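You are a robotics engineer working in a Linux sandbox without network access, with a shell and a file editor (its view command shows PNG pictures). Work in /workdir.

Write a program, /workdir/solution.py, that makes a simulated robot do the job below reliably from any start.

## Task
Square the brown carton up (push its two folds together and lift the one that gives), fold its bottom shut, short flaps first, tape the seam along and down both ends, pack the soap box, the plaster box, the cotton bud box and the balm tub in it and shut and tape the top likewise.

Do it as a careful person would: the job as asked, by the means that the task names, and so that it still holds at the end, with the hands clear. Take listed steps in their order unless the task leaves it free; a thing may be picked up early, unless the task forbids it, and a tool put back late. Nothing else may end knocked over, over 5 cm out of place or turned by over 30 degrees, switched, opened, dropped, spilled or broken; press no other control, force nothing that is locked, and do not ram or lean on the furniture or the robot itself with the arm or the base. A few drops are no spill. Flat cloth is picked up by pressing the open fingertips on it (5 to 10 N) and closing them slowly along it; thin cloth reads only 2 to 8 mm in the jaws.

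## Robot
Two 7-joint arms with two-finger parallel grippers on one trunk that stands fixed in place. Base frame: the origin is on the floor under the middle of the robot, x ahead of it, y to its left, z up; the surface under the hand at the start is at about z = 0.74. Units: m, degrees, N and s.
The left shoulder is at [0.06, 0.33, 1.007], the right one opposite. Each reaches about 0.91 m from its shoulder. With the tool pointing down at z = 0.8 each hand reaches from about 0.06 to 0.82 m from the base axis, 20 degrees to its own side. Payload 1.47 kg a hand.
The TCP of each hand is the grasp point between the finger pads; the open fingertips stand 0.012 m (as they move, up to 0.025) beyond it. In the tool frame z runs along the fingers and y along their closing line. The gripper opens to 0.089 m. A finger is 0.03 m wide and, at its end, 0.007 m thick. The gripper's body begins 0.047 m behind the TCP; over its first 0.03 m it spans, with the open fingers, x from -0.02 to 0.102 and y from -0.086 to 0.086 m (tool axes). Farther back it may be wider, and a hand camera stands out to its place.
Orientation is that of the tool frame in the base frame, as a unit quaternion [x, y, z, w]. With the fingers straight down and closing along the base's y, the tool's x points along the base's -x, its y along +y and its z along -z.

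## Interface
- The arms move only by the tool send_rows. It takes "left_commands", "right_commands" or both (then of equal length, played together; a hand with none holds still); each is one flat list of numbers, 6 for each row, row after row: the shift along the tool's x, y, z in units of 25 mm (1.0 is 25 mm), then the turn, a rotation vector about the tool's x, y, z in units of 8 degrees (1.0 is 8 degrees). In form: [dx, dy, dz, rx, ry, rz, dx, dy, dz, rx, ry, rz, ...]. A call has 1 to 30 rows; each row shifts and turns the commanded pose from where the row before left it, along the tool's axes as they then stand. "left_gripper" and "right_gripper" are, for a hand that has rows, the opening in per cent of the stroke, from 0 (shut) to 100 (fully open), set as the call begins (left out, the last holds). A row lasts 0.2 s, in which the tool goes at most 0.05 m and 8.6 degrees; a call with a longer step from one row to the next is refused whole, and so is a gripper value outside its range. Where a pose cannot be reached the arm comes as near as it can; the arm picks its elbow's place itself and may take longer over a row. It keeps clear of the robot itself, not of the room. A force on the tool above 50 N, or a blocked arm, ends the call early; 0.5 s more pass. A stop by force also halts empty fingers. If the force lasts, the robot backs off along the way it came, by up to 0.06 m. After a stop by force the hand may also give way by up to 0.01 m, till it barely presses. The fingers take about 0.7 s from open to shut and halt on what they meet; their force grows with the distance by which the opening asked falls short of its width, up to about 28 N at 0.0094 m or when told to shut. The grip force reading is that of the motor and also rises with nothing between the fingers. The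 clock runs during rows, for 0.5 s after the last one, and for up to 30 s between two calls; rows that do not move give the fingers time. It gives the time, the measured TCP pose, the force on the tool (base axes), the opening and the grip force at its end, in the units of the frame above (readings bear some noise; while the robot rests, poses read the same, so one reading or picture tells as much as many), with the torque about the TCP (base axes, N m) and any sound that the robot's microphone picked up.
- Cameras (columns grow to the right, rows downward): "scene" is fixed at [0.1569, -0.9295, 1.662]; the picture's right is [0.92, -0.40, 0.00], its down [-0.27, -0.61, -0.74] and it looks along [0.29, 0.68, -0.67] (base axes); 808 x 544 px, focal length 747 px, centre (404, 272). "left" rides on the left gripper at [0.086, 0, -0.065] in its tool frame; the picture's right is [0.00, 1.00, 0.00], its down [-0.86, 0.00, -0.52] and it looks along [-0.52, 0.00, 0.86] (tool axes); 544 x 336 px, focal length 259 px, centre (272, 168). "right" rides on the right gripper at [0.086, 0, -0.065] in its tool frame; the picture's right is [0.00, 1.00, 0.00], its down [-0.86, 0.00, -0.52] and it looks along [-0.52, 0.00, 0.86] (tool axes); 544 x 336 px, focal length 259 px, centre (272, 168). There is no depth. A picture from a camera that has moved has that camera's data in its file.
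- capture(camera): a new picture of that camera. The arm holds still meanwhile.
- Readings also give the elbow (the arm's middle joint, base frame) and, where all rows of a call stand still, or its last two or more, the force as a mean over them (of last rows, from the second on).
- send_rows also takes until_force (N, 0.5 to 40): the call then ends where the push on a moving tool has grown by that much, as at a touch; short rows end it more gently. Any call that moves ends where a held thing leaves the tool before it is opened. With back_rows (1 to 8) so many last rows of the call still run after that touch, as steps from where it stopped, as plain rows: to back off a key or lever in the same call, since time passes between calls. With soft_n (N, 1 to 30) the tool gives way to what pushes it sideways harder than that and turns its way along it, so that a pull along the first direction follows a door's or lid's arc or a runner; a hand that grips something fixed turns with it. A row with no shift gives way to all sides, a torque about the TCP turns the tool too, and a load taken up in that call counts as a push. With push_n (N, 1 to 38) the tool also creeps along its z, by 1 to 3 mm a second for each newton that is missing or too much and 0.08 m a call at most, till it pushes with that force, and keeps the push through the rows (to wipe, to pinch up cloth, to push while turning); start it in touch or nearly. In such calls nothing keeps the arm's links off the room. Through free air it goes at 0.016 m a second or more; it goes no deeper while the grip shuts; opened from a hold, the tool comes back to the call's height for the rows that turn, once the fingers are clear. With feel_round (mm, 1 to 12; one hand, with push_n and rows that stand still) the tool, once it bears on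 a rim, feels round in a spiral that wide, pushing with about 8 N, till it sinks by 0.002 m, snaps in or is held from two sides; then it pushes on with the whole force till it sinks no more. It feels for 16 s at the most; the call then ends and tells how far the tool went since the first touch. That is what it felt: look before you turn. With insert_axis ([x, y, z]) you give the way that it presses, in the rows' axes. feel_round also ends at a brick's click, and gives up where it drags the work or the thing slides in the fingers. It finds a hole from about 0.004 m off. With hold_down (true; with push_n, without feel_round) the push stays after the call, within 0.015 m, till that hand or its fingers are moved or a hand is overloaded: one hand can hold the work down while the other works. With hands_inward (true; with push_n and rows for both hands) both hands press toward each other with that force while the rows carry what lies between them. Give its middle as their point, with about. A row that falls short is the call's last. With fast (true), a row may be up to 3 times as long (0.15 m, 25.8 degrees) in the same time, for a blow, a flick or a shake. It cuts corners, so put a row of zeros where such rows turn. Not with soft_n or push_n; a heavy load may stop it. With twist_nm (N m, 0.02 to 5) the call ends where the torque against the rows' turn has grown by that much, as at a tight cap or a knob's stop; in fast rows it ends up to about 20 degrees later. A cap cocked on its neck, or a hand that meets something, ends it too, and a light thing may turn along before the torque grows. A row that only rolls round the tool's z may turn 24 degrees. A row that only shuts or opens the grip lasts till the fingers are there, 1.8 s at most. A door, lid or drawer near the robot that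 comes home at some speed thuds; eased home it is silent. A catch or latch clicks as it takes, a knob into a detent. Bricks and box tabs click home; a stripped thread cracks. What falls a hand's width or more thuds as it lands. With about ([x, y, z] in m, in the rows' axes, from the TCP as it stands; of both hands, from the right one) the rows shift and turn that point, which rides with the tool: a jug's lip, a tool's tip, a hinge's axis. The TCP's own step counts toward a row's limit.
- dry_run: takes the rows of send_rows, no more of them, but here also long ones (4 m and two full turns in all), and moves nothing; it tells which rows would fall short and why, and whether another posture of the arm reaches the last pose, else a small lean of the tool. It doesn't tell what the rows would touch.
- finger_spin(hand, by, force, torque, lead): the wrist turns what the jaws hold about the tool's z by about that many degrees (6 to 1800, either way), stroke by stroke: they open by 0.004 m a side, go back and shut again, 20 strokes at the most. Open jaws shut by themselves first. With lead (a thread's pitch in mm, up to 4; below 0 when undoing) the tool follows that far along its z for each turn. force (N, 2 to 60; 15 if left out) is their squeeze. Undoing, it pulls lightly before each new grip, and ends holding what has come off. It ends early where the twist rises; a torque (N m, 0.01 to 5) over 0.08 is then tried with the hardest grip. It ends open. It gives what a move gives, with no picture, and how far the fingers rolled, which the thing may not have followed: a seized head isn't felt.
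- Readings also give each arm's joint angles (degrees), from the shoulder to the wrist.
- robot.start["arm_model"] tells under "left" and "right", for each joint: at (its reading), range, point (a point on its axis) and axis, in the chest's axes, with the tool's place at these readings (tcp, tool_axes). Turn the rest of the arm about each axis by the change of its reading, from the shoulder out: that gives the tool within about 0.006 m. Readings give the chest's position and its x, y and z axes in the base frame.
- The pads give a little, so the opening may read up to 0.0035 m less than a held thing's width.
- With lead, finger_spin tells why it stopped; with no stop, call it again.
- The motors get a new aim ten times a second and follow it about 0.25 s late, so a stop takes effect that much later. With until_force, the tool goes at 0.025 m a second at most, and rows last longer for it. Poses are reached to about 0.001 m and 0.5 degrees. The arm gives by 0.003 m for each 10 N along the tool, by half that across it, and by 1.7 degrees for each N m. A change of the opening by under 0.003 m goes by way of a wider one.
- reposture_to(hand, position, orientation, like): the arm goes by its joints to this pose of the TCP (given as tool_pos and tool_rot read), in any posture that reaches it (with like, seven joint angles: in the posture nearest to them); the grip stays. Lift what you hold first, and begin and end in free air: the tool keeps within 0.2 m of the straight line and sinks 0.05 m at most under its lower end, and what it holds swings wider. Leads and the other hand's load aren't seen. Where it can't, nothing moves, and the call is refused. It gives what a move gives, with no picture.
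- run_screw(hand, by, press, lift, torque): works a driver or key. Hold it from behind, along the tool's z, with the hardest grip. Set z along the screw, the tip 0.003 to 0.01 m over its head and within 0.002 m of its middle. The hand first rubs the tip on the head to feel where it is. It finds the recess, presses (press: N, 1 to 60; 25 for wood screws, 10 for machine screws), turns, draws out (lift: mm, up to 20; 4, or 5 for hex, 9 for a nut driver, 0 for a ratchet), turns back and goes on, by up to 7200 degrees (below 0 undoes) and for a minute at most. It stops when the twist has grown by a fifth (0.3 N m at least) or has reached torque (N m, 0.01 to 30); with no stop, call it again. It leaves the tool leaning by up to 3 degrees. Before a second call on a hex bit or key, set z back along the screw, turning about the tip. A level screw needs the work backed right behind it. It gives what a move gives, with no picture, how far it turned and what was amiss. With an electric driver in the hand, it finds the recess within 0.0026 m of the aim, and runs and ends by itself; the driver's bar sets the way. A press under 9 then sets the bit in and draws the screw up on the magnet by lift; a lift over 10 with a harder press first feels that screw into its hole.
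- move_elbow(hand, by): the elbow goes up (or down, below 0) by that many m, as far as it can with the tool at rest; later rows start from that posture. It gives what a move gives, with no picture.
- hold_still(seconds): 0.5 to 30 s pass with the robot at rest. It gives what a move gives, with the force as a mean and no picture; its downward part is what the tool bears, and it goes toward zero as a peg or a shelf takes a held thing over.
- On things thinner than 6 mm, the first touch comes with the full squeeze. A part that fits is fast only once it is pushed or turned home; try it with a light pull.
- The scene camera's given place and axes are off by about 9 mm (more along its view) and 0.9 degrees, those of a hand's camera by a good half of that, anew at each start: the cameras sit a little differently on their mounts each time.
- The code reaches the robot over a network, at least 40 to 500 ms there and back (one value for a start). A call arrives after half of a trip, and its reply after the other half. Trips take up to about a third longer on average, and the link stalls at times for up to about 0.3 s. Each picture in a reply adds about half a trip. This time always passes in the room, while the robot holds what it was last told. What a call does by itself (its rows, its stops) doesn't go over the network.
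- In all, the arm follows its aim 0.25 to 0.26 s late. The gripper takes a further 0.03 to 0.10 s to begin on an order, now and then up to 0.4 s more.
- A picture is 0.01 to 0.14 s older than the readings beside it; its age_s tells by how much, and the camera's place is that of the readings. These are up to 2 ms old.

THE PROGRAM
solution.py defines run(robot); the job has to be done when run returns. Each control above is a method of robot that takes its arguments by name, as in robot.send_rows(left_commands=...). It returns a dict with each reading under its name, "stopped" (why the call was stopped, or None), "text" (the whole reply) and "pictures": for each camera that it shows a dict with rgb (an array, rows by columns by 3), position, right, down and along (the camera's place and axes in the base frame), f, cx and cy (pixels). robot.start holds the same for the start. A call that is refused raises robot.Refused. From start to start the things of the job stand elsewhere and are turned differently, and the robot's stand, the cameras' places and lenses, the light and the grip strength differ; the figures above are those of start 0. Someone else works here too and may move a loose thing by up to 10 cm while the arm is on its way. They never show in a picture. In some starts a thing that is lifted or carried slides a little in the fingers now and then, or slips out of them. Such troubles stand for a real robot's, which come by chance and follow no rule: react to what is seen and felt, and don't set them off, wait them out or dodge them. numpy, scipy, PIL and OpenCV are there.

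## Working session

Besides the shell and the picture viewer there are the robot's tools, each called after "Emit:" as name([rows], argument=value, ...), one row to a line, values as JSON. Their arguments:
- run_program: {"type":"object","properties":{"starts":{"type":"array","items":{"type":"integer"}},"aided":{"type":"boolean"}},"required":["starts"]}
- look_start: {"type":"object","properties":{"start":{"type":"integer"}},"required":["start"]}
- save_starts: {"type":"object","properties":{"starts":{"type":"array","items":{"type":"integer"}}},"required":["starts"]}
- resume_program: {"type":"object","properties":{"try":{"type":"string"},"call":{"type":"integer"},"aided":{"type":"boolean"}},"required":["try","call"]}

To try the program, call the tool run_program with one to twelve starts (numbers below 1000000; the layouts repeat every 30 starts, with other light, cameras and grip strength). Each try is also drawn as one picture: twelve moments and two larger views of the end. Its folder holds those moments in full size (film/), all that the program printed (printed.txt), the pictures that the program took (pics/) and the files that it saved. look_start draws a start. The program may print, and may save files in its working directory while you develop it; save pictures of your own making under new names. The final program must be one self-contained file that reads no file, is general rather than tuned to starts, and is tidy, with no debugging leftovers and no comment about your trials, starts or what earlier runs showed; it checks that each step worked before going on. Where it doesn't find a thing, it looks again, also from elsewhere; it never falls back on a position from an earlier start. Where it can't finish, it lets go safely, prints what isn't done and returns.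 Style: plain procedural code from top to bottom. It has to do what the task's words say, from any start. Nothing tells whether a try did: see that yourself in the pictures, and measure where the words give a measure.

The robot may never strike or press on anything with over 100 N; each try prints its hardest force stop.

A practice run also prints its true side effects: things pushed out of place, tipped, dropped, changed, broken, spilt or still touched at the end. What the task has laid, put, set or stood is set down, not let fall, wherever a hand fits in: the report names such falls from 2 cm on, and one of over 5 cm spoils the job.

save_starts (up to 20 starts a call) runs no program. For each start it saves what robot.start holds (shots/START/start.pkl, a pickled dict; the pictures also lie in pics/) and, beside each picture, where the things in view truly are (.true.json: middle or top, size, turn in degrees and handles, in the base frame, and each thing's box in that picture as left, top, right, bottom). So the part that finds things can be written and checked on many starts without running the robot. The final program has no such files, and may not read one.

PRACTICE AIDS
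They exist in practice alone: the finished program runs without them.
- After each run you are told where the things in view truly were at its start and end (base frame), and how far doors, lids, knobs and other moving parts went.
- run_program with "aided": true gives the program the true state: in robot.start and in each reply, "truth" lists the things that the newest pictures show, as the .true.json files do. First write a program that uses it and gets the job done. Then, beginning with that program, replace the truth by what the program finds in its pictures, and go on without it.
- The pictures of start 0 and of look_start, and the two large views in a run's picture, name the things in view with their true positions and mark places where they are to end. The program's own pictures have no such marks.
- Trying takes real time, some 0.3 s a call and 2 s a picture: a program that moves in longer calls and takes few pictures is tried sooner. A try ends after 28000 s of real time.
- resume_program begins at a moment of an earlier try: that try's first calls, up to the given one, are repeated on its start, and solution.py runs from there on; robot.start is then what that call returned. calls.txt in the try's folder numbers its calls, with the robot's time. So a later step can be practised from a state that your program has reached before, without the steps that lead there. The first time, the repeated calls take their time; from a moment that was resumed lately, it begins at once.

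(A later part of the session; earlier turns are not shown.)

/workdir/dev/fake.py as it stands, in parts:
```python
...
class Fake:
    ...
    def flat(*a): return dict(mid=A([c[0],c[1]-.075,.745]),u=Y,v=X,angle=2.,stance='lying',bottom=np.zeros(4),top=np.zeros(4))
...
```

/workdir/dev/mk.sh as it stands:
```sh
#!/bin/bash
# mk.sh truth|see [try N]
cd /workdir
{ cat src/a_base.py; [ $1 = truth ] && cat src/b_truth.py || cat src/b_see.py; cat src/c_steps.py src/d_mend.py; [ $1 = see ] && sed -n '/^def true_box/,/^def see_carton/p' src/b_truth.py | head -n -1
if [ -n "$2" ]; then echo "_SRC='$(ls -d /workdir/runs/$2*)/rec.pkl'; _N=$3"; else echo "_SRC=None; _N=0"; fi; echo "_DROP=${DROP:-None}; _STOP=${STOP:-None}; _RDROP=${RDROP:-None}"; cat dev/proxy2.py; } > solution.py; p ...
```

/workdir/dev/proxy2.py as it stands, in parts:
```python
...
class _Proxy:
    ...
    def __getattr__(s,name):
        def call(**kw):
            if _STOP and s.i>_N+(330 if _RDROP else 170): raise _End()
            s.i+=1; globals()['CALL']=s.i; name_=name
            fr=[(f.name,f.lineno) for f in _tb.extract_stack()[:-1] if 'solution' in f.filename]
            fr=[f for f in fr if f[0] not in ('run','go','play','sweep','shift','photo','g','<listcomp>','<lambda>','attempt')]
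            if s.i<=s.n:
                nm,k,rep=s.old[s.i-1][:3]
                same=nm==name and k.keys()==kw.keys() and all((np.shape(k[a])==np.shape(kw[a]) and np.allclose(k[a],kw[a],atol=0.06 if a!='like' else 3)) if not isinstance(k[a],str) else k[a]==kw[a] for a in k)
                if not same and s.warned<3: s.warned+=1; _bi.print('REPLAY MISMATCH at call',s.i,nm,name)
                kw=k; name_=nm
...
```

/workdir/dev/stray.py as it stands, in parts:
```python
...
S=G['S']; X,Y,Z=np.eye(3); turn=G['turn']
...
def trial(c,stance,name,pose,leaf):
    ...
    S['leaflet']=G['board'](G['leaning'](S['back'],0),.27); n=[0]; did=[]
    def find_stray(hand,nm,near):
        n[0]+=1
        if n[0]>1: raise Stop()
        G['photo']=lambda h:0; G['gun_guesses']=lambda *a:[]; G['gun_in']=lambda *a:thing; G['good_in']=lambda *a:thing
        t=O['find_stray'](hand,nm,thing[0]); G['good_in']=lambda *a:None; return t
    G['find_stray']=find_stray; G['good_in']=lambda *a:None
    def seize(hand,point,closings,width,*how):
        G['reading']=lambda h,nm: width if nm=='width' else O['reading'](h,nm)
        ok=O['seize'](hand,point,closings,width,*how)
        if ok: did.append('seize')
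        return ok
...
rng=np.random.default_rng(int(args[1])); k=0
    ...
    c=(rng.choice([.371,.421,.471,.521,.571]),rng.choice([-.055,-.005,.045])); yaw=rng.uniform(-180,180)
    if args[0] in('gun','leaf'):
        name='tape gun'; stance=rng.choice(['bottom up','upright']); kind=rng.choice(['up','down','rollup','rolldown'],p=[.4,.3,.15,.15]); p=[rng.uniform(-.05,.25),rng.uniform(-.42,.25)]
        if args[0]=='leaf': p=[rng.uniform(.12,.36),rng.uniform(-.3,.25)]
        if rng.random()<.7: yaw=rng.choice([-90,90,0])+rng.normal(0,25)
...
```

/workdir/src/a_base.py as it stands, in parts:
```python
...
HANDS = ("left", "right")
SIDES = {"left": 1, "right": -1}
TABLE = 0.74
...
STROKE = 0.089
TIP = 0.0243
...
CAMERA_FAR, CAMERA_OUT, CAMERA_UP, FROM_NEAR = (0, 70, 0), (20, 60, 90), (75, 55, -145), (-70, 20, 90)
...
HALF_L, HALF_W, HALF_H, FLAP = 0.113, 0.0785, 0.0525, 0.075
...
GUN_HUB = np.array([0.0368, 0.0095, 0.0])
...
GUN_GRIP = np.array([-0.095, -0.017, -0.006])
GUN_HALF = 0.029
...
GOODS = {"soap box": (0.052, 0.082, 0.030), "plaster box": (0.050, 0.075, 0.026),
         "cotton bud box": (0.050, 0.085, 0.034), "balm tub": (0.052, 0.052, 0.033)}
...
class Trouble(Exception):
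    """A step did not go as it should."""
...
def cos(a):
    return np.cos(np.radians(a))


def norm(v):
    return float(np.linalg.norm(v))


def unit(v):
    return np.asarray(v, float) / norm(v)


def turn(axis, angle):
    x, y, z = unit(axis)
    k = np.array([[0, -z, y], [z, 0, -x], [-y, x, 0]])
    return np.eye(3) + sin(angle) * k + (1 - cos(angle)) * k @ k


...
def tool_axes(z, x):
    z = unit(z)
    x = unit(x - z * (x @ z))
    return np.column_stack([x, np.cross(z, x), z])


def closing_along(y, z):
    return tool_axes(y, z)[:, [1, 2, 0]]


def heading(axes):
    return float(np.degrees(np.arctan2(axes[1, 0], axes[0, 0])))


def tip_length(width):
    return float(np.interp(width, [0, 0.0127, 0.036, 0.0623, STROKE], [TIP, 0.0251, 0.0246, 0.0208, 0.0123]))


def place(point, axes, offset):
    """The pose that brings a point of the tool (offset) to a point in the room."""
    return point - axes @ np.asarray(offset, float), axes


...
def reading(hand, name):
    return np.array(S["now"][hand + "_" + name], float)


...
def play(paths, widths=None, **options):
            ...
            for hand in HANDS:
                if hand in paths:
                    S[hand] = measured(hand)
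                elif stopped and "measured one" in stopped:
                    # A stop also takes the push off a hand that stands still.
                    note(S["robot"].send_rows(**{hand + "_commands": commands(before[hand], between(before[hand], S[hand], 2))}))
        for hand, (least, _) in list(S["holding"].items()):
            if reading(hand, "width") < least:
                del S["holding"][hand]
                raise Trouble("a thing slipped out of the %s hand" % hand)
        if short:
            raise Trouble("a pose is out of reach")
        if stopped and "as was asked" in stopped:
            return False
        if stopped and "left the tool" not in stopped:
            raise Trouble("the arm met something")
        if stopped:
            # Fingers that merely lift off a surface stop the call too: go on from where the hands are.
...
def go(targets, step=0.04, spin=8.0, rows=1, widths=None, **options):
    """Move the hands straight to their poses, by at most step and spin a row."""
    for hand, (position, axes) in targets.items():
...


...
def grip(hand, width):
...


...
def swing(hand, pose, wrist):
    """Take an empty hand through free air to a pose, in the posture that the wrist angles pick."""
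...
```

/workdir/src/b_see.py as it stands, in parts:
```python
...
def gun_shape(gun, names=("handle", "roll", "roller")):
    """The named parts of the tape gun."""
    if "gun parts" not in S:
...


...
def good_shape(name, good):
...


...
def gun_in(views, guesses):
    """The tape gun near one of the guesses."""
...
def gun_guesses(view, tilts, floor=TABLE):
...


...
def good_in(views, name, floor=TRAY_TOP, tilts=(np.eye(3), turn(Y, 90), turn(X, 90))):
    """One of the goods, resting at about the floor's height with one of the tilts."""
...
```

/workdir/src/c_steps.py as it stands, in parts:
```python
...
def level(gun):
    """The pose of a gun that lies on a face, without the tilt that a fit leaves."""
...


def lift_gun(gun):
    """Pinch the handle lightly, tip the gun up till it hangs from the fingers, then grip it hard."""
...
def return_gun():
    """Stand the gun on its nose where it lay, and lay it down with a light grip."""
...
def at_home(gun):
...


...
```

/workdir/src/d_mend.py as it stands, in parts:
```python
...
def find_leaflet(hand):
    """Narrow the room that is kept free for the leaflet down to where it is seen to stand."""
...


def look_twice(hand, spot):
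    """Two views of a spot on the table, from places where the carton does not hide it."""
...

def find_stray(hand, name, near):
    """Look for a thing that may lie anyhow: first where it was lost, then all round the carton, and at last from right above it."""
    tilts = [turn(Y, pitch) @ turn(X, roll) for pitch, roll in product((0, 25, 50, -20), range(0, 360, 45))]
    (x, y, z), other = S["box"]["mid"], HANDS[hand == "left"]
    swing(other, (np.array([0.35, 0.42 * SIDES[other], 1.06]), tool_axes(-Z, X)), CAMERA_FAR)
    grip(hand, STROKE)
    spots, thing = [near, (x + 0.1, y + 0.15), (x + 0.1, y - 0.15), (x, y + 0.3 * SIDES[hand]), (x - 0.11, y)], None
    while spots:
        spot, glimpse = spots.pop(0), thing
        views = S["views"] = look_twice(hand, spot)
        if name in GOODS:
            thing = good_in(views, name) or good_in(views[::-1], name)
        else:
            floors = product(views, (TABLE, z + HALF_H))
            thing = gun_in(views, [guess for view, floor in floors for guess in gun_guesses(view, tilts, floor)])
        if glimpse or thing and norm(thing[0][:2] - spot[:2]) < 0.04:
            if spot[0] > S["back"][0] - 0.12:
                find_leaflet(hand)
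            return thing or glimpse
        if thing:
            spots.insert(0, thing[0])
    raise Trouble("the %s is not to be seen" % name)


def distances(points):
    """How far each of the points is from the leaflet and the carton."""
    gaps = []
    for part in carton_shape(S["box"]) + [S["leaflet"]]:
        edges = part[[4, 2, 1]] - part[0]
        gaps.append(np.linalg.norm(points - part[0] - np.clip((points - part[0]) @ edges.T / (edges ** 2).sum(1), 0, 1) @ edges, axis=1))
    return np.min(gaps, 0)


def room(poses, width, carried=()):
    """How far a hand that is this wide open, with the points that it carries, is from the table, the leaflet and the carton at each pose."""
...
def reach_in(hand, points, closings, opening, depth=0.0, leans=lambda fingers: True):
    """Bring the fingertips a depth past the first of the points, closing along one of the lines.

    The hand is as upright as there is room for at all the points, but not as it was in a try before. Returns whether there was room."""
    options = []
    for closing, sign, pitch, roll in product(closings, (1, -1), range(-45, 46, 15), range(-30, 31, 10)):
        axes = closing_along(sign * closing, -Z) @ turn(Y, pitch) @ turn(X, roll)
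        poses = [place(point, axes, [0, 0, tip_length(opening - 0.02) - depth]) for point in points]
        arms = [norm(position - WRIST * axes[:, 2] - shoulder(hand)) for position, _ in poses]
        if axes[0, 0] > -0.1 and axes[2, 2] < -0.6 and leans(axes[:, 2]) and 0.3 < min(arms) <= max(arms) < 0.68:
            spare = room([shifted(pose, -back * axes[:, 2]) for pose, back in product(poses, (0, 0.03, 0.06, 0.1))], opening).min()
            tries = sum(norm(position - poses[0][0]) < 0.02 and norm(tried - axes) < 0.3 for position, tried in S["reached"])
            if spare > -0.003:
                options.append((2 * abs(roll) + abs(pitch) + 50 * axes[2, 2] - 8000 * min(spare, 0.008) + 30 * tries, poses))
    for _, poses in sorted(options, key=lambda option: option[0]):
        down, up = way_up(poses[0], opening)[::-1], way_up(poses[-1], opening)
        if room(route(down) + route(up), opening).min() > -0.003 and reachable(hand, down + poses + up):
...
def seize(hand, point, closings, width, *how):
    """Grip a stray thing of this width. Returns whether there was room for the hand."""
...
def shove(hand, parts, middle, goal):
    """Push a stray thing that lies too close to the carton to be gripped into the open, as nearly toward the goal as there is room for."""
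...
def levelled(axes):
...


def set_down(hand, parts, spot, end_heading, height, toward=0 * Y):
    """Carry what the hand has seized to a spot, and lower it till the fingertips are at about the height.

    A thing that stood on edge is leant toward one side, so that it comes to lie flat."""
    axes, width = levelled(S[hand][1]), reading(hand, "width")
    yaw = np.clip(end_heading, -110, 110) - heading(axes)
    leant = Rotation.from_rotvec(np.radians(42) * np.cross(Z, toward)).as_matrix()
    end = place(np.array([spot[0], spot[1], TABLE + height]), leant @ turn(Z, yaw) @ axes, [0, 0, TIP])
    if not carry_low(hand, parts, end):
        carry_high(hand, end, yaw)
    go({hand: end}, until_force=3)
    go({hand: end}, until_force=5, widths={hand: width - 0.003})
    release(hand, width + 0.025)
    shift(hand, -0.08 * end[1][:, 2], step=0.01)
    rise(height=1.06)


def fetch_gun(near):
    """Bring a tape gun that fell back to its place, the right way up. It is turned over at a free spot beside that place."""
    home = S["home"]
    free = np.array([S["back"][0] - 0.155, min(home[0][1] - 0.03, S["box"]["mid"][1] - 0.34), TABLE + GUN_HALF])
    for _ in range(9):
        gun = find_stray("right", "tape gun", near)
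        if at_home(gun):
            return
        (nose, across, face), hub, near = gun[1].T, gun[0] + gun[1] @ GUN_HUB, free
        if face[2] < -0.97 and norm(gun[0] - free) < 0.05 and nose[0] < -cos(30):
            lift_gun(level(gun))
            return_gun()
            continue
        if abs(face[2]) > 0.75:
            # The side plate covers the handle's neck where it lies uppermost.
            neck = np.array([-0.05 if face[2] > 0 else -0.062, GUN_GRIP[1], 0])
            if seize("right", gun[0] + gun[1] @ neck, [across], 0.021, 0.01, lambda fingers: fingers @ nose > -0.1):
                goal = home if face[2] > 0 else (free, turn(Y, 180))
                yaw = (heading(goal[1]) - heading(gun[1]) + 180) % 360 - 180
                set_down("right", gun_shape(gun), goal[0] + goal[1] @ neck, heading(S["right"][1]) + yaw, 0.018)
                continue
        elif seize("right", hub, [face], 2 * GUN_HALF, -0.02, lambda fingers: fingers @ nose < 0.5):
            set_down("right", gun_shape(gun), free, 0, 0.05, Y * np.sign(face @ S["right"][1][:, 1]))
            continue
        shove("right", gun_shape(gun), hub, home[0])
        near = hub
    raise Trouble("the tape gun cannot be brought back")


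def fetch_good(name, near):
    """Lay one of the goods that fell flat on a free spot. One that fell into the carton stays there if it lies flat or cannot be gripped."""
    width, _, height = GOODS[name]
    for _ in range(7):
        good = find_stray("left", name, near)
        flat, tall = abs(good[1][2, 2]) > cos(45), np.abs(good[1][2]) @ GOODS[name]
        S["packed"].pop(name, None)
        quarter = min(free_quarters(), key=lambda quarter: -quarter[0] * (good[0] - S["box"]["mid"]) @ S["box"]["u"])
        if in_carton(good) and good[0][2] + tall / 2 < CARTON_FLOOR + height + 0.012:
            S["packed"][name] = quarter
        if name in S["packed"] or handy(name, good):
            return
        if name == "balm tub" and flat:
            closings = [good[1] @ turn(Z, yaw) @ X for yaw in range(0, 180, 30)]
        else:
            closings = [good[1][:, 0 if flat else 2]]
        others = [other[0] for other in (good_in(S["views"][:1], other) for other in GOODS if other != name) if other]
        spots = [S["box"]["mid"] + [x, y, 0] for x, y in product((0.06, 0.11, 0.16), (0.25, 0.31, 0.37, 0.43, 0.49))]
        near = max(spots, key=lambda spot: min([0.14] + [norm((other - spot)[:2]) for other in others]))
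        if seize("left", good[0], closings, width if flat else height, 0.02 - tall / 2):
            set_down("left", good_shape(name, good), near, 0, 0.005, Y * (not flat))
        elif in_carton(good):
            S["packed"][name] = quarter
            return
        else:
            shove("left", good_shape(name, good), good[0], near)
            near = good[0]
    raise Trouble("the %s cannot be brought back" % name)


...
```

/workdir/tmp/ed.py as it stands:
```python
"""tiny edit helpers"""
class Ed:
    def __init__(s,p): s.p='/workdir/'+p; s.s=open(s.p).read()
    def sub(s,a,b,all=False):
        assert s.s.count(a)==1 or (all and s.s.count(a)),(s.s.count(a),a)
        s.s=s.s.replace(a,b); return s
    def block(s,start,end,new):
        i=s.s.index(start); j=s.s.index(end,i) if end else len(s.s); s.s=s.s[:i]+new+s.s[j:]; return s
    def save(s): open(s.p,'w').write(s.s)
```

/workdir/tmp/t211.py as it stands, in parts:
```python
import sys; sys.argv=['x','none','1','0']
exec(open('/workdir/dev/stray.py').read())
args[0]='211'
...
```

View /workdir/tmp/m.png

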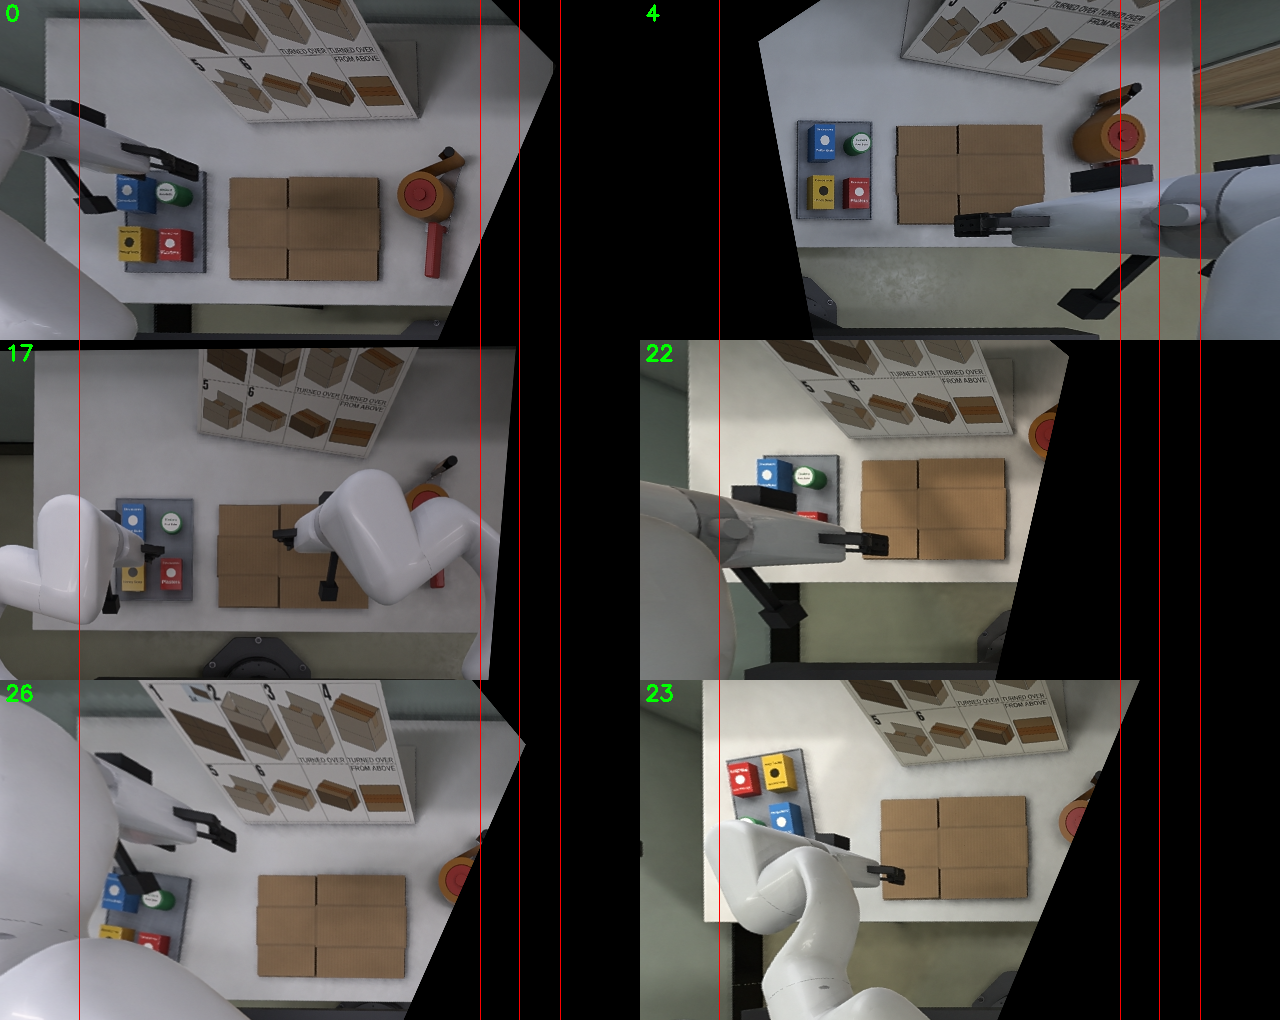

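```bash
cd /workdir && cp -r src old/src_078 && python - <<'P'
import sys; sys.path.insert(0,'/workdir/tmp')
from ed import Ed
Ed('src/a_base.py').sub('''    del S["holding"][hand]
    grip(hand, width)''','''    S["holding"].pop(hand, None)
    grip(hand, width)''').save()
e=Ed('src/d_mend.py')
e.block('def find_stray','def distances','''def hand_for(name, spot):
    """The hand that fetches a stray thing from a spot."""
    return "left" if name in GOODS or spot[1] > S["box"]["mid"][1] + 0.27 else "right"


def find_stray(name, near):
    """Look for a thing that may lie anyhow: first where it was lost, then all round the carton, and at last from right above it."""
    tilts = [turn(Y, pitch) @ turn(X, roll) for pitch, roll in product((0, 25, 50, -20), range(0, 360, 45))]
    (x, y, z), aside = S["box"]["mid"], 0.3 if name in GOODS else -0.3
    spots, thing = [near, (x + 0.1, y + 0.15), (x + 0.1, y - 0.15), (x, y + aside), (x + 0.1, y + 0.47), (x - 0.11, y)], None
    while spots:
        spot, glimpse = spots.pop(0), thing
        hand = hand_for(name, spot)
        other = HANDS[hand == "left"]
        swing(other, (np.array([0.35, 0.42 * SIDES[other], 1.06]), tool_axes(-Z, X)), CAMERA_FAR)
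        grip(hand, STROKE)
        views = S["views"] = look_twice(hand, spot)
        if name in GOODS:
            thing = good_in(views, name) or good_in(views[::-1], name)
        else:
            floors = product(views, (TABLE, z + HALF_H))
            thing = gun_in(views, [guess for view, floor in floors for guess in gun_guesses(view, tilts, floor)])
        if glimpse or thing and norm(thing[0][:2] - spot[:2]) < 0.04:
            if spot[0] > S["back"][0] - 0.12 or name not in GOODS and hand == "left":
                find_leaflet(hand)
            return hand, thing or glimpse
        if thing:
            spots.insert(0, thing[0])
    raise Trouble("the %s is not to be seen" % name)


''')
e.sub('''        poses = [place(point, axes, [0, 0, tip_length(opening - 0.02) - depth]) for point in points]
''','''        inward = closing_along(closing, axes[:, 2])[:, 2]
        poses = [place(point + (depth - 0.012) * inward, axes, [0, 0, tip_length(opening - 0.02) - 0.012]) for point in points]
''')
e.sub('''    go({hand: end}, until_force=3)
    go({hand: end}, until_force=5, widths={hand: width - 0.003})
''','''    with suppress(Trouble):
        go({hand: end}, until_force=3)
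        go({hand: end}, until_force=5, widths={hand: width - 0.003})
''')
e.block('def fetch_gun','def fetch_good','''def seize_gun(hand, gun):
    """Grip a stray tape gun across its roll or its handle's neck. Returns the gripped point in the gun's axes, or None without room."""
    nose, across, face = gun[1].T
    # The side plate covers the neck where it lies uppermost.
    neck = np.array([-0.05 if face[2] > 0.75 else -0.062, GUN_GRIP[1], 0])
    if abs(face[2]) < 0.25 and seize(hand, gun[0] + gun[1] @ GUN_HUB, [face], 2 * GUN_HALF, -0.02, lambda fingers: fingers @ nose < 0.5):
        return GUN_HUB
    closing, width = (across, 0.021) if abs(face[2]) > 0.75 else (unit(np.cross(Z, nose)), 0.031)
    return neck if seize(hand, gun[0] + gun[1] @ neck, [closing], width, 0.01, lambda fingers: fingers @ nose > -0.1) else None


def fetch_gun(near):
    """Bring a tape gun that fell back to its place, the right way up.

    From far to the left, the left hand first brings it behind the carton. It is turned over at a free spot beside its place."""
    home, (x, y, _) = S["home"], S["box"]["mid"]
    free = np.array([S["back"][0] - 0.155, min(home[0][1] - 0.03, y - 0.375), TABLE + GUN_HALF])
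    for _ in range(9):
        (hand, gun), near = find_stray("tape gun", near), free
        nose, _, face = gun[1].T
        if at_home(gun):
            return
        if face[2] < -0.97 and norm(gun[0] - free) < 0.05 and nose[0] < -cos(30):
            lift_gun(level(gun))
            return_gun()
            continue
        at, parts = seize_gun(hand, gun), gun_shape(gun)
        axes, height = S[hand][1], 0.05 if at is GUN_HUB else 0.018
        ahead = np.sign(axes[:, 0] @ nose)
        if at is None:
            near = gun[0] + gun[1] @ GUN_HUB
            shove(hand, parts, near, home[0])
        elif hand == "left":
            near = np.array([min(x + 0.17, (x + HALF_W + S["leaflet"][:, 0].min()) / 2), y + 0.09, TABLE])
            set_down(hand, parts, near - at[0] * Y, -90 * ahead, height)
        elif abs(face[2]) > 0.75:
            goal = home if face[2] > 0 else (free, turn(Y, 180))
            yaw = (heading(goal[1]) - heading(gun[1]) + 180) % 360 - 180
            set_down(hand, parts, goal[0] + goal[1] @ at, heading(axes) + yaw, height)
        else:
            set_down(hand, parts, free + ahead * at[0] * X, 0, height, Y * np.sign(face @ axes[:, 1]))
    raise Trouble("the tape gun cannot be brought back")


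''')
e.sub('''        good = find_stray("left", name, near)''','''        _, good = find_stray(name, near)''')
e.save()
s=open('dev/stray.py').read()
s=s.replace("def find_stray(hand,nm,near):","def find_stray(nm,near):").replace("O['find_stray'](hand,nm,thing[0])","O['find_stray'](nm,thing[0])")
s=s.replace("if args[0] in('gun','leaf'):","if args[0] in('gun','leaf','far'):").replace("        if args[0]=='leaf': p=","        if args[0]=='far': p=[rng.uniform(-.05,.25),rng.uniform(.28,.58)]\n        if args[0]=='leaf': p=")
s=s.replace("did.append('seize')","did.append('seize%.0f'%(width*1000))")
open('dev/stray.py','w').write(s)
P
bash dev/mk.sh see; (timeout 400 python dev/stray.py far 1 16 > tmp/s1.txt 2>&1 &  timeout 400 python dev/stray.py gun 2 16 > tmp/s2.txt 2>&1; wait); cat tmp/s1.txt tmp/s2.txt | cut -c1-230
```

```text
c0.47,-0.01 bo tape rolldown at 0.20,0.40 y-83: seize58 |  (1s)
c0.47,0.04 bo tape up at 0.03,0.51 y122: seize21 |  (2s)
c0.42,-0.01 up tape rolldown at 0.14,0.51 y-74: seize58 | fetch_gun:947 up:lcarton=-16 (1s)
c0.42,-0.06 up tape down at 0.10,0.43 y51: seize21 |  (2s)
c0.57,0.04 up tape rollup at 0.21,0.54 y-111: seize58 |  (1s)
c0.57,-0.01 bo tape up at 0.19,0.57 y31: seize21 |  (1s)
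c0.57,-0.06 bo tape rollup at 0.02,0.51 y-30: seize58 | fetch_gun:947 bo:lREACH=19,lsing=0,lcarton=-6 (7s)
c0.37,-0.01 bo tape up at 0.03,0.41 y-3: seize21 | fetch_gun:947 bo:lcarton=7 (2s)
c0.37,-0.01 bo tape rollup at 0.01,0.58 y87: seize58 | fetch_gun:947 bo:lsing=26,lcarton=-48 (3s)
c0.37,0.04 bo tape down at 0.13,0.53 y-134: seize21 |  (2s)
c0.42,-0.06 bo tape up at 0.12,0.57 y-107: seize21 |  (1s)
c0.42,0.04 bo tape up at -0.01,0.43 y68: seize21 |  (2s)
c0.47,0.04 bo tape down at -0.01,0.50 y41: seize21 |  (2s)
c0.42,-0.06 up tape down at 0.23,0.34 y70: seize21 |  (2s)
c0.52,-0.01 up tape up at 0.04,0.50 y123: seize21 |  (3s)
c0.47,0.04 bo tape down at 0.06,0.51 y31: seize21 |  (2s)
c0.42,-0.06 up tape down at 0.14,0.23 y3: seize21 |  (2s)
c0.47,0.04 bo tape down at 0.13,0.16 y96: seize21 | fetch_gun:931 bo:rcarton=0 fetch_gun:939 bo:rsing=30,rcarton=3 (2s)
c0.37,0.04 up tape up at -0.02,-0.39 y-58: seize21 | fetch_gun:931 up:rshelf=-5 (1s)
c0.57,-0.01 up tape down at 0.12,-0.39 y112: seize21 |  (1s)
c0.47,-0.06 bo tape down at 0.01,-0.25 y9: seize21 | fetch_gun:931 bo:rcarton=0 (1s)
c0.57,-0.06 bo tape rolldown at 0.16,0.07 y-39: seize58 | fetch_gun:931 bo:rcarton=0 fetch_gun:939 bo:rsing=39 (1s)
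c0.47,-0.06 bo tape rollup at 0.24,-0.41 y-156: seize58 | fetch_gun:931 bo:rcarton=0 (1s)
c0.57,-0.06 bo tape rolldown at 0.00,-0.32 y30: seize58 | fetch_gun:931 bo:rcarton=0 (1s)
c0.42,-0.06 up tape up at -0.03,-0.31 y118: seize21 |  (1s)
c0.42,-0.01 up tape down at 0.15,0.20 y93: seize21 |  (1s)
c0.47,-0.06 bo tape up at 0.17,-0.30 y-109: seize21 | fetch_gun:931 bo:rcarton=0 (1s)
c0.52,0.04 up tape down at 0.24,0.10 y101: seize21 | fetch_gun:939 up:rsing=28 (1s)
c0.57,0.04 up tape up at 0.17,-0.35 y-62: seize21 |  (1s)
c0.42,0.04 up tape down at 0.09,-0.21 y-16: seize21 |  (1s)
c0.42,-0.06 up tape rollup at 0.21,0.20 y7: seize58 | fetch_gun:953 up:rsing=21 (2s)
c0.37,0.04 up tape down at 0.06,0.24 y124: seize21 | fetch_gun:951 up:rsing=44 (2s)
```

```bash
cd /workdir && cat dev/fake.py | head -90
```

```text
# fake.py cx cy [thr]: run the steps on a kinematic stand-in, print reach and clearance trouble
import sys,traceback; sys.path.insert(0,'/workdir/dev')
import kin as K, numpy as np
from scipy.spatial.transform import Rotation as Rot
A=np.array
G={'__name__':'sol'}; exec(compile(open('/workdir/src/a_base.py').read(),'a','exec'),G); exec(compile(open('/workdir/src/b_see.py').read(),'b','exec'),G); exec(compile(open('/workdir/src/c_steps.py').read()+open('/workdir/src/d_mend.py').read(),'c','exec'),G)
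class Fake:
    class Refused(Exception): pass
    def __init__(s,c,thr):
        s.start=dict(K._d); s.q={h:A(K._d[h+'_joint angles']) for h in ('left','right')}; s.w={h:.089 for h in s.q}
        s.cmd={h:(A(K._d[h+'_tool_pos']),Rot.from_quat(K._d[h+'_tool_rot']).as_matrix()) for h in s.q}
        s.obs={k:v for k,v in K.room(c).items() if k in('cab','basket','shelf','leaflet','stand')}; s.thr=thr; s.bad={}; s.t=0; s.calls=0
    def where(s):
        fr=[f for f in traceback.extract_stack() if f.filename=='c' and f.name not in('run','<lambda>','shut_and_tape','attempt')]
        return '>'.join('%s:%d'%(f.name,f.lineno) for f in fr[:1])+' '+G['S'].get('box',{}).get('stance','')[:2]
    def check(s,hands):
        m={}
        for h in hands:
            for n,d in K.clear(h,s.q[h],s.w[h],s.obs).items(): m[h[0]+n]=d*1000-s.thr
            mg=K.margin([s.q[h]]); m[h[0]+'J%d'%(mg.argmin()+1)]=mg.min()-6
            m[h[0]+'sing']=K.smin(h,s.q[h])*1000-45
        m['arms']=K.between(s.q['left'],s.q['right'],s.w['left'],s.w['right'])*1000-s.thr
        for n,d in m.items():
            if d<0: b=s.bad.setdefault(s.where(),{}); b[n]=min(b.get(n,99),int(d+(6 if 'J' in n else 45 if 'sing' in n else s.thr)))
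    def reply(s,text=''):
        r={'stopped':None,'text':text}; s.calls+=1
        for h,side in (('left',1),('right',-1)):
            r.update({h+'_tool_pos':s.cmd[h][0],h+'_tool_rot':Rot.from_matrix(s.cmd[h][1]).as_quat(),h+'_joint angles':s.q[h],h+'_moment':np.zeros(3),
                      h+'_width':max(s.w[h],.022) if h=='right' else s.w[h]+.006,h+'_contact_force':A([0,12*side,12.])})
        return r
    def send_rows(s,**kw):
        hands=[h for h in s.q if h+'_commands' in kw]; rows={h:np.reshape(kw[h+'_commands'],(-1,6)) for h in hands}
        for h in hands:
            if h+'_gripper' in kw: s.w[h]=kw[h+'_gripper']*.00089
            assert len(rows[h])<=30 and np.linalg.norm(rows[h][:,:3],axis=1).max()<=2 and np.linalg.norm(rows[h][:,3:],axis=1).max()<=1.07,s.where()
        n=len(rows[hands[0]]); s.t+=.2*n+.5
        for i in range(n):
            for h in hands:
                p,R=s.cmd[h]; r=rows[h][i]; s.cmd[h]=(p+R@r[:3]*.025,R@Rot.from_rotvec(np.radians(r[3:]*8)).as_matrix())
                s.q[h]=K.track(h,s.q[h],[s.cmd[h]],1)[-1]
                e=np.linalg.norm(K.fk(h,s.q[h])[0]-s.cmd[h][0])
                if e>.004: s.bad.setdefault(s.where(),{})[h[0]+'REACH']=int(e*1000)
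            if i%2 or i==n-1: s.check(hands)
        return s.reply()
    def reposture_to(s,hand,position,orientation,like):
        s.cmd[hand]=(A(position),Rot.from_quat(orientation).as_matrix()); q0=s.q[hand]; q1=K.ik(hand,s.cmd[hand],like)[0]; s.t+=3
        for k in np.linspace(0,1,7)[1:]:
            s.q[hand]=q0+(q1-q0)*k; s.check([hand])
            z=K.hand_sph(K.fk(hand,s.q[hand]),s.w[hand]); z=(z[:,2]-z[:,3]).min()
            if z<.9: b=s.bad.setdefault(s.where(),{}); b[hand[0]+'lowswing']=min(b.get(hand[0]+'lowswing',9999),int(z*1000))
        return s.reply()
    def hold_still(s,seconds): s.t+=seconds; return s.reply()
def setup(c,goods=None,gun=(.06,-.41,5)):
    S=G['S']; X,Y,Z=np.eye(3); turn=G['turn']
    def see_carton(hands=None,*a,**k): S['views']=[0]; return S['box']
    def flat(*a): return dict(mid=A([c[0],c[1]-.075,.745]),u=Y,v=X,angle=2.,stance='lying',bottom=np.zeros(4),top=np.zeros(4))
    def see_held(*a,**k):
        tau=99; Gm=np.column_stack([[K.cd(tau),0,K.sd(tau)],[0,-1,0],[K.sd(tau),0,-K.cd(tau)]]); S['held']=(A([0,0,.0245])-Gm@G['GUN_GRIP'],Gm); return True
    def good_in(view,name,floor=.746,tilts=None):
        if tilts: return None
        if floor>.7465: return S['box']['mid']-.03*Z,np.eye(3)
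        i=list(G['GOODS']).index(name); o,yaw=goods or ((.015,.265),-90)
        return A([c[0]+o[0],c[1]+o[1],.76])+turn(Z,yaw+90)@[(-.06,.06)[i>1],(.045,-.045)[i%2],0],turn(Z,yaw)
    last={}
    def roller_state(box,lean):
        p,R=S['right']; at=p+R@(S['held'][0]+S['held'][1]@G['ROLLER'])-box['mid']; s=-at@box['u']; h=at[2]-G['HALF_H']
        a=last.get('a',0); f=last.get('f',0)
        if a==0 and h>-.002: a=25
        if a==90 and s>.118: f=0
        return dict(s=s,height=h,aside=0,lean=lean,angle=a,force=f*(K.sd(a)*Z+K.cd(a)*box['u']))
    roll=G['roll']
    def froll(box,state,by,angle,push,lean=None):
        last.update(a=angle,f=push); return roll(box,state,by,angle,push,lean)
    def seam():
        last.clear(); return seam0()
    seam0=G['tape_seam']
    G.update(see_carton=see_carton,carton_in=flat,calibrate=flat,photo=lambda h:None,coloured=lambda *a:None,blobs=lambda *a:[],gun_guesses=lambda *a:[],taped=lambda *a:True,far_flap_down=lambda *a:True,see_held_gun=see_held,good_in=good_in,roller_state=roller_state,roll=froll,tape_seam=seam,
             gun_in=lambda *a,**k:(A([c[0]+gun[0],c[1]+gun[1],.769]),turn(Z,gun[2])))
if __name__=='__main__':
    c=(float(sys.argv[1]),float(sys.argv[2])); setup(c,gun=eval(sys.argv[4]) if len(sys.argv)>4 else (.06,-.41,5)); r=Fake(c,float(sys.argv[3]) if len(sys.argv)>3 else 15)
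    try: G['run'](r)
    except Exception: print(traceback.format_exc()[-600:])
    print(c,'time %.0f calls %d'%(r.t,r.calls))
    for k,v in r.bad.items(): print('  ',k,' '.join('%s=%d'%x for x in v.items()))
```

```bash
cd /workdir && python - <<'P'
import sys; sys.path.insert(0,'/workdir/tmp')
from ed import Ed
e=Ed('src/d_mend.py')
e.sub('''        ahead = np.sign(axes[:, 0] @ nose)
''','')
e.sub('''y + 0.09, TABLE])
            set_down(hand, parts, near - at[0] * Y, -90 * ahead, height)''','''y + 0.12, TABLE])
            # The gun goes along the carton, with the hand leaning away from it.
            set_down(hand, parts, near - at[0] * Y, -90 * np.sign(axes[:2, 0] @ (axes[:2, 2] + 0.1 * nose[:2])), height)''')
e.sub("free + ahead * at[0] * X","free + np.sign(axes[:, 0] @ nose) * at[0] * X")
e.save()
s=open('dev/fake.py').read()
s=s.replace("for f in fr[:1])","for f in (fr[:3] if __import__('os').environ.get('DEEP') else fr[:1]))")
open('dev/fake.py','w').write(s)
P
export DEEP=1; (timeout 400 python dev/stray.py far 1 30 > tmp/s1.txt 2>&1 &  timeout 400 python dev/stray.py far 2 30 > tmp/s2.txt 2>&1; wait); cat tmp/s1.txt tmp/s2.txt | grep -v '|  (' | sed 's/fetch_gun:[0-9]*>//g' | cut -c1-260
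```

```text
c0.42,-0.01 up tape rolldown at 0.14,0.51 y-74: seize58 | _gun:947>set_down:907 up:lcarton=-5 _gun:947>set_down:908 up:lcarton=-16 _gun:947>set_down:909 up:lcarton=-3 (1s)
c0.57,-0.06 bo tape rollup at 0.02,0.51 y-30: seize58 | _gun:947>set_down:909 bo:lsing=31 (2s)
c0.37,-0.01 bo tape rollup at 0.01,0.58 y87: seize58 | wn:904>carry_high:887 bo:lsing=39 _gun:947>set_down:906 bo:lcarton=-20 _gun:947>set_down:907 bo:lcarton=-37 _gun:947>set_down:908 bo:lcarton=-41 _gun:947>set_down:909 bo:lcarton=-41 _gun:947>set_down:910 b
c0.42,-0.06 bo tape rollup at 0.17,0.46 y73: seize58 | _gun:947>set_down:906 bo:lcarton=5 _gun:947>set_down:907 bo:lcarton=-12 _gun:947>set_down:908 bo:lcarton=-23 _gun:947>set_down:909 bo:lcarton=-23 _gun:947>set_down:910 bo:lcarton=7 (2s)
c0.42,-0.06 up tape rollup at 0.19,0.57 y93: seize58 | _gun:947>set_down:907 up:lcarton=4 _gun:947>set_down:908 up:lcarton=-5 _gun:947>set_down:909 up:lcarton=-1 (2s)
c0.42,-0.01 bo tape rollup at 0.05,0.44 y43: seize58 | _gun:947>set_down:907 bo:lcarton=-6 _gun:947>set_down:908 bo:lcarton=-16 _gun:947>set_down:909 bo:lcarton=-16 (3s)
c0.42,0.04 bo tape rolldown at 0.07,0.34 y85: seize58 | _gun:947>set_down:907 bo:lcarton=1 _gun:947>set_down:908 bo:lcarton=-9 _gun:947>set_down:909 bo:lcarton=-9 (2s)
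c0.57,-0.06 bo tape rollup at 0.01,0.30 y149: seize58 | _gun:947>set_down:909 bo:lsing=31 (1s)
c0.37,0.04 bo tape rolldown at -0.00,0.41 y-33: seize58 | _gun:947>set_down:907 bo:lcarton=7 _gun:947>set_down:908 bo:lcarton=-3 _gun:947>set_down:909 bo:lcarton=-3 (2s)
c0.37,-0.06 bo tape up at -0.00,0.32 y-68: seize21 | ay:732>look_twice:711 bo:lbasket=1 (1s)
```

```bash
cd /workdir && python - <<'P'
import sys; sys.path.insert(0,'/workdir/tmp')
from ed import Ed
e=Ed('src/d_mend.py')
e.sub(''' or name not in GOODS and hand == "left":''',':')
e.block('def set_down','    if not carry_low','''def set_down(hand, parts, middle, spot, end_heading, height, toward=0 * Y):
    """Carry what the hand has seized till its middle is over a spot, and lower it till the fingertips are at about the height.

    A thing that stood on edge is leant toward one side, so that it comes to lie flat."""
    axes, width = levelled(S[hand][1]), reading(hand, "width")
    yaw = np.clip(end_heading, -110, 110) - heading(axes)
    leant = Rotation.from_rotvec(np.radians(42) * np.cross(Z, toward)).as_matrix()
    x, y, _ = spot + turn(Z, yaw) @ (S[hand][0] + TIP * S[hand][1][:, 2] - middle)
    end = place(np.array([x, y, TABLE + height]), leant @ turn(Z, yaw) @ axes, [0, 0, TIP])
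''')
e.block('def seize_gun','def fetch_good','''def seize_gun(hand, gun):
    """Grip a stray tape gun across its roll or its handle's neck. Returns the height to lower that grip to, or None without room."""
    nose, across, face = gun[1].T
    if abs(face[2]) < 0.25 and seize(hand, gun[0] + gun[1] @ GUN_HUB, [face], 2 * GUN_HALF, -0.02, lambda fingers: fingers @ nose < 0.5):
        return 0.05
    # The side plate covers the neck where it lies uppermost.
    neck = gun[0] + gun[1] @ [-0.05 if face[2] > 0.75 else -0.062, GUN_GRIP[1], 0]
    closing, width = (across, 0.021) if abs(face[2]) > 0.75 else (unit(np.cross(Z, nose)), 0.031)
    return 0.018 if seize(hand, neck, [closing], width, 0.01, lambda fingers: fingers @ nose > -0.1) else None


def fetch_gun(near):
    """Bring a tape gun that fell back to its place, the right way up.

    From far to the left, the left hand first brings it beside the carton. It is turned over at a free spot beside its place."""
    home, (x, y, _) = S["home"], S["box"]["mid"]
    free = np.array([S["back"][0] - 0.155, min(home[0][1] - 0.03, y - 0.375), TABLE + GUN_HALF])
    for _ in range(9):
        (hand, gun), near = find_stray("tape gun", near), free
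        nose, _, face = gun[1].T
        if at_home(gun):
            return
        if face[2] < -0.97 and norm(gun[0] - free) < 0.05 and nose[0] < -cos(30):
            lift_gun(level(gun))
            return_gun()
            continue
        height, parts = seize_gun(hand, gun), gun_shape(gun)
        if not height:
            near = gun[0] + gun[1] @ GUN_HUB
            shove(hand, parts, near, home[0])
        elif hand == "left":
            near = np.array([min(free[0], x + 0.06), y + 0.205, TABLE])
            set_down(hand, parts, gun[0], near, 0, height)
        elif abs(face[2]) > 0.75:
            near, axes = home if face[2] > 0 else (free, turn(Y, 180))
            yaw = (heading(axes) - heading(gun[1]) + 180) % 360 - 180
            set_down(hand, parts, gun[0], near, heading(S[hand][1]) + yaw, height)
        else:
            set_down(hand, parts, gun[0], free, 0, height, Y * np.sign(face @ S[hand][1][:, 1]))
    raise Trouble("the tape gun cannot be brought back")


''')
e.sub('''set_down("left", good_shape(name, good), near,''','''set_down("left", good_shape(name, good), good[0], near,''')
e.save()
P
export DEEP=1; (timeout 400 python dev/stray.py far 1 30 > tmp/s1.txt 2>&1 &  timeout 400 python dev/stray.py gun 3 40 > tmp/s2.txt 2>&1; wait); cat tmp/s1.txt tmp/s2.txt | sed 's/[a-z_:0-9]*>look_twice:[0-9]* bo:rcarton=0//' | grep -v 'seize[0-9]* | *(' | sed 's/fetch_gun:[0-9]*>//g' | cut -c1-260
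```

```text
c0.57,-0.01 bo tape up at 0.19,0.57 y31: seize21 | _gun:946>set_down:909 bo:lcarton=5 _gun:946>set_down:910 bo:lcarton=5 (1s)
c0.37,-0.01 bo tape up at 0.03,0.41 y-3: seize21 | _gun:946>set_down:909 bo:lcarton=5 _gun:946>set_down:910 bo:lcarton=5 (1s)
c0.37,0.04 bo tape down at 0.13,0.53 y-134: seize21 | _gun:946>set_down:909 bo:lcarton=5 _gun:946>set_down:910 bo:lcarton=5 (1s)
c0.42,0.04 bo tape up at -0.01,0.43 y68: seize21 | _gun:946>set_down:909 bo:lcarton=5 _gun:946>set_down:910 bo:lcarton=5 (1s)
c0.52,0.04 bo tape up at 0.11,0.42 y-81: seize21 | _gun:946>set_down:909 bo:lcarton=5 _gun:946>set_down:910 bo:lcarton=5 (1s)
c0.42,-0.01 bo tape up at 0.18,0.38 y-68: seize21 | _gun:946>set_down:909 bo:lcarton=5 _gun:946>set_down:910 bo:lcarton=5 (1s)
c0.42,0.04 up tape up at -0.02,0.47 y-69: seize21 | _gun:946>set_down:909 up:lcarton=5 _gun:946>set_down:910 up:lcarton=5 (1s)
c0.37,-0.01 up tape up at 0.14,0.56 y20: seize21 | _gun:946>set_down:909 up:lcarton=5 _gun:946>set_down:910 up:lcarton=5 (1s)
c0.42,0.04 bo tape up at 0.11,0.42 y57: seize21 | _gun:946>set_down:909 bo:lcarton=5 _gun:946>set_down:910 bo:lcarton=5 (1s)
c0.37,-0.06 up tape up at 0.14,0.39 y-30: seize21 | _gun:946>set_down:909 up:lcarton=5 _gun:946>set_down:910 up:lcarton=5 (2s)
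c0.47,-0.06 bo tape up at 0.04,0.52 y84: seize21 | _gun:946>set_down:909 bo:lcarton=5 _gun:946>set_down:910 bo:lcarton=5 (1s)
c0.57,-0.01 bo tape up at 0.20,-0.16 y-5: seize21 | un:932>find_stray:731 bo:rcarton=0 ay:732>look_twice:711 bo:rcarton=3 (1s)
c0.37,-0.06 bo tape down at 0.01,-0.30 y22: seize21 | un:932>find_stray:731 bo:rcarton=0 ay:732>look_twice:711 bo:rshelf=5 (1s)
c0.57,-0.06 bo tape up at 0.21,-0.34 y132: seize21 | un:932>find_stray:731 bo:rcarton=0 ay:732>look_twice:711 bo:rcarton=4 ize_gun:922>seize:834 bo:rsing=44 (1s)
c0.47,0.04 up tape up at 0.15,-0.17 y-98: seize21 | own:904>carry_low:873 up:rcarton=0 (1s)
c0.52,-0.06 bo tape down at 0.11,0.10 y-6: shove | un:932>find_stray:731 bo:rcarton=0 ay:732>look_twice:711 bo:rcarton=4 (1s)
c0.47,-0.01 bo tape up at 0.23,-0.26 y-104: seize21 | un:932>find_stray:731 bo:rcarton=0 ay:732>look_twice:711 bo:rcarton=4 (2s)
c0.52,0.04 up tape down at 0.22,0.25 y79: seize21 | own:904>carry_low:873 up:rcarton=-11 (1s)
c0.37,-0.06 up tape down at -0.05,-0.38 y42: seize21 | ay:732>look_twice:711 up:rshelf=-4 (1s)
c0.57,0.04 bo tape down at 0.15,-0.20 y60: seize21 | un:932>find_stray:731 bo:rcarton=0 ay:732>look_twice:711 bo:rcarton=7 (1s)
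c0.47,0.04 up tape down at 0.19,0.12 y-105: seize21 | ize_gun:922>seize:834 up:rsing=35 (1s)
c0.57,-0.06 bo tape rolldown at 0.22,-0.41 y-84: seize58 | un:932>find_stray:731 bo:rcarton=0 ay:732>look_twice:711 bo:rcarton=3 (2s)
c0.52,-0.06 bo tape down at 0.02,-0.27 y-114: seize21 | un:932>find_stray:731 bo:rcarton=0 (1s)
c0.37,-0.01 up tape rollup at 0.04,-0.20 y14: seize58 | ay:732>look_twice:711 up:rshelf=6 ize_gun:917>seize:834 up:rcarton=3 (1s)
c0.47,-0.01 bo tape rollup at 0.14,0.08 y94: seize58 | un:932>find_stray:731 bo:rcarton=0 ay:732>look_twice:711 bo:rcarton=4 ize_gun:917>seize:834 bo:rcarton=6 (2s)
c0.42,-0.06 bo tape rollup at 0.07,-0.19 y-105: seize58 | un:932>find_stray:731 bo:rcarton=0 (1s)
c0.42,-0.01 bo tape down at 0.15,0.13 y94: seize21 | un:932>find_stray:731 bo:rcarton=0 ay:732>look_twice:711 bo:rcarton=4 ize_gun:922>seize:834 bo:rcarton=7 (2s)
c0.37,-0.06 bo tape down at 0.09,-0.28 y101: seize21 | un:932>find_stray:731 bo:rcarton=0 ay:732>look_twice:711 bo:rshelf=7 (1s)
c0.52,-0.06 bo tape up at 0.16,0.11 y-73: seize21 | un:932>find_stray:731 bo:rcarton=0 ay:732>look_twice:711 bo:rcarton=3 (1s)
c0.52,-0.06 bo tape up at 0.19,-0.18 y85: seize21 | un:932>find_stray:731 bo:rcarton=0 ay:732>look_twice:711 bo:rcarton=4 (1s)
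c0.52,0.04 bo tape up at 0.19,-0.37 y98: seize21 | un:932>find_stray:731 bo:rcarton=0 ay:732>look_twice:711 bo:rcarton=5 ize_gun:922>seize:834 bo:rshelf=7 (1s)
c0.37,-0.06 bo tape up at 0.04,-0.31 y103: seize21 | un:932>find_stray:731 bo:rcarton=0 ay:732>look_twice:711 bo:rshelf=6 (2s)
c0.47,0.04 bo tape up at 0.13,-0.39 y111: seize21 | un:932>find_stray:731 bo:rcarton=0 ay:732>look_twice:711 bo:rcarton=7 (1s)
c0.52,-0.01 bo tape up at 0.10,-0.22 y82: seize21 | un:932>find_stray:731 bo:rcarton=0 (1s)
c0.42,0.04 bo tape up at -0.04,-0.17 y-16: shove | un:932>find_stray:731 bo:rcarton=0 hove:854>reach_in:816 bo:rcarton=4 (1s)
c0.42,0.04 bo tape up at 0.08,-0.28 y91: seize21 | un:932>find_stray:731 bo:rcarton=0 (1s)
c0.52,-0.01 bo tape up at 0.14,0.01 y-73: shove | un:932>find_stray:731 bo:rcarton=0 ay:732>look_twice:711 bo:rcarton=4 (1s)
c0.37,-0.01 up tape down at 0.08,-0.22 y54: seize21 | ay:732>look_twice:711 up:rshelf=7 (1s)
c0.47,-0.01 bo tape up at 0.15,-0.39 y-18: seize21 | un:932>find_stray:731 bo:rcarton=0 ay:732>look_twice:711 bo:rcarton=6 (1s)
c0.42,0.04 bo tape rollup at 0.02,0.24 y125: seize58 | un:932>find_stray:731 bo:rcarton=0 ay:732>look_twice:711 bo:rcarton=6 (2s)
c0.42,0.04 bo tape rollup at 0.07,-0.27 y-123: seize58 | un:932>find_stray:731 bo:rcarton=0 (1s)
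c0.57,-0.01 bo tape rolldown at 0.21,-0.26 y-49: seize58 | un:932>find_stray:731 bo:rcarton=0 ay:732>look_twice:711 bo:rcarton=4 (1s)
```

```bash
cd /workdir && sed -i 's/y + 0.205, TABLE/y + 0.21, TABLE/' src/d_mend.py && sed -i 's/330 if _RDROP/380 if _RDROP/' dev/proxy2.py && RDROP="('bring_gun',[0,1,1,2,2,2,3,3,4])" STOP="'fetch_gun'" bash dev/mk.sh see
```

```text
(no output)
```

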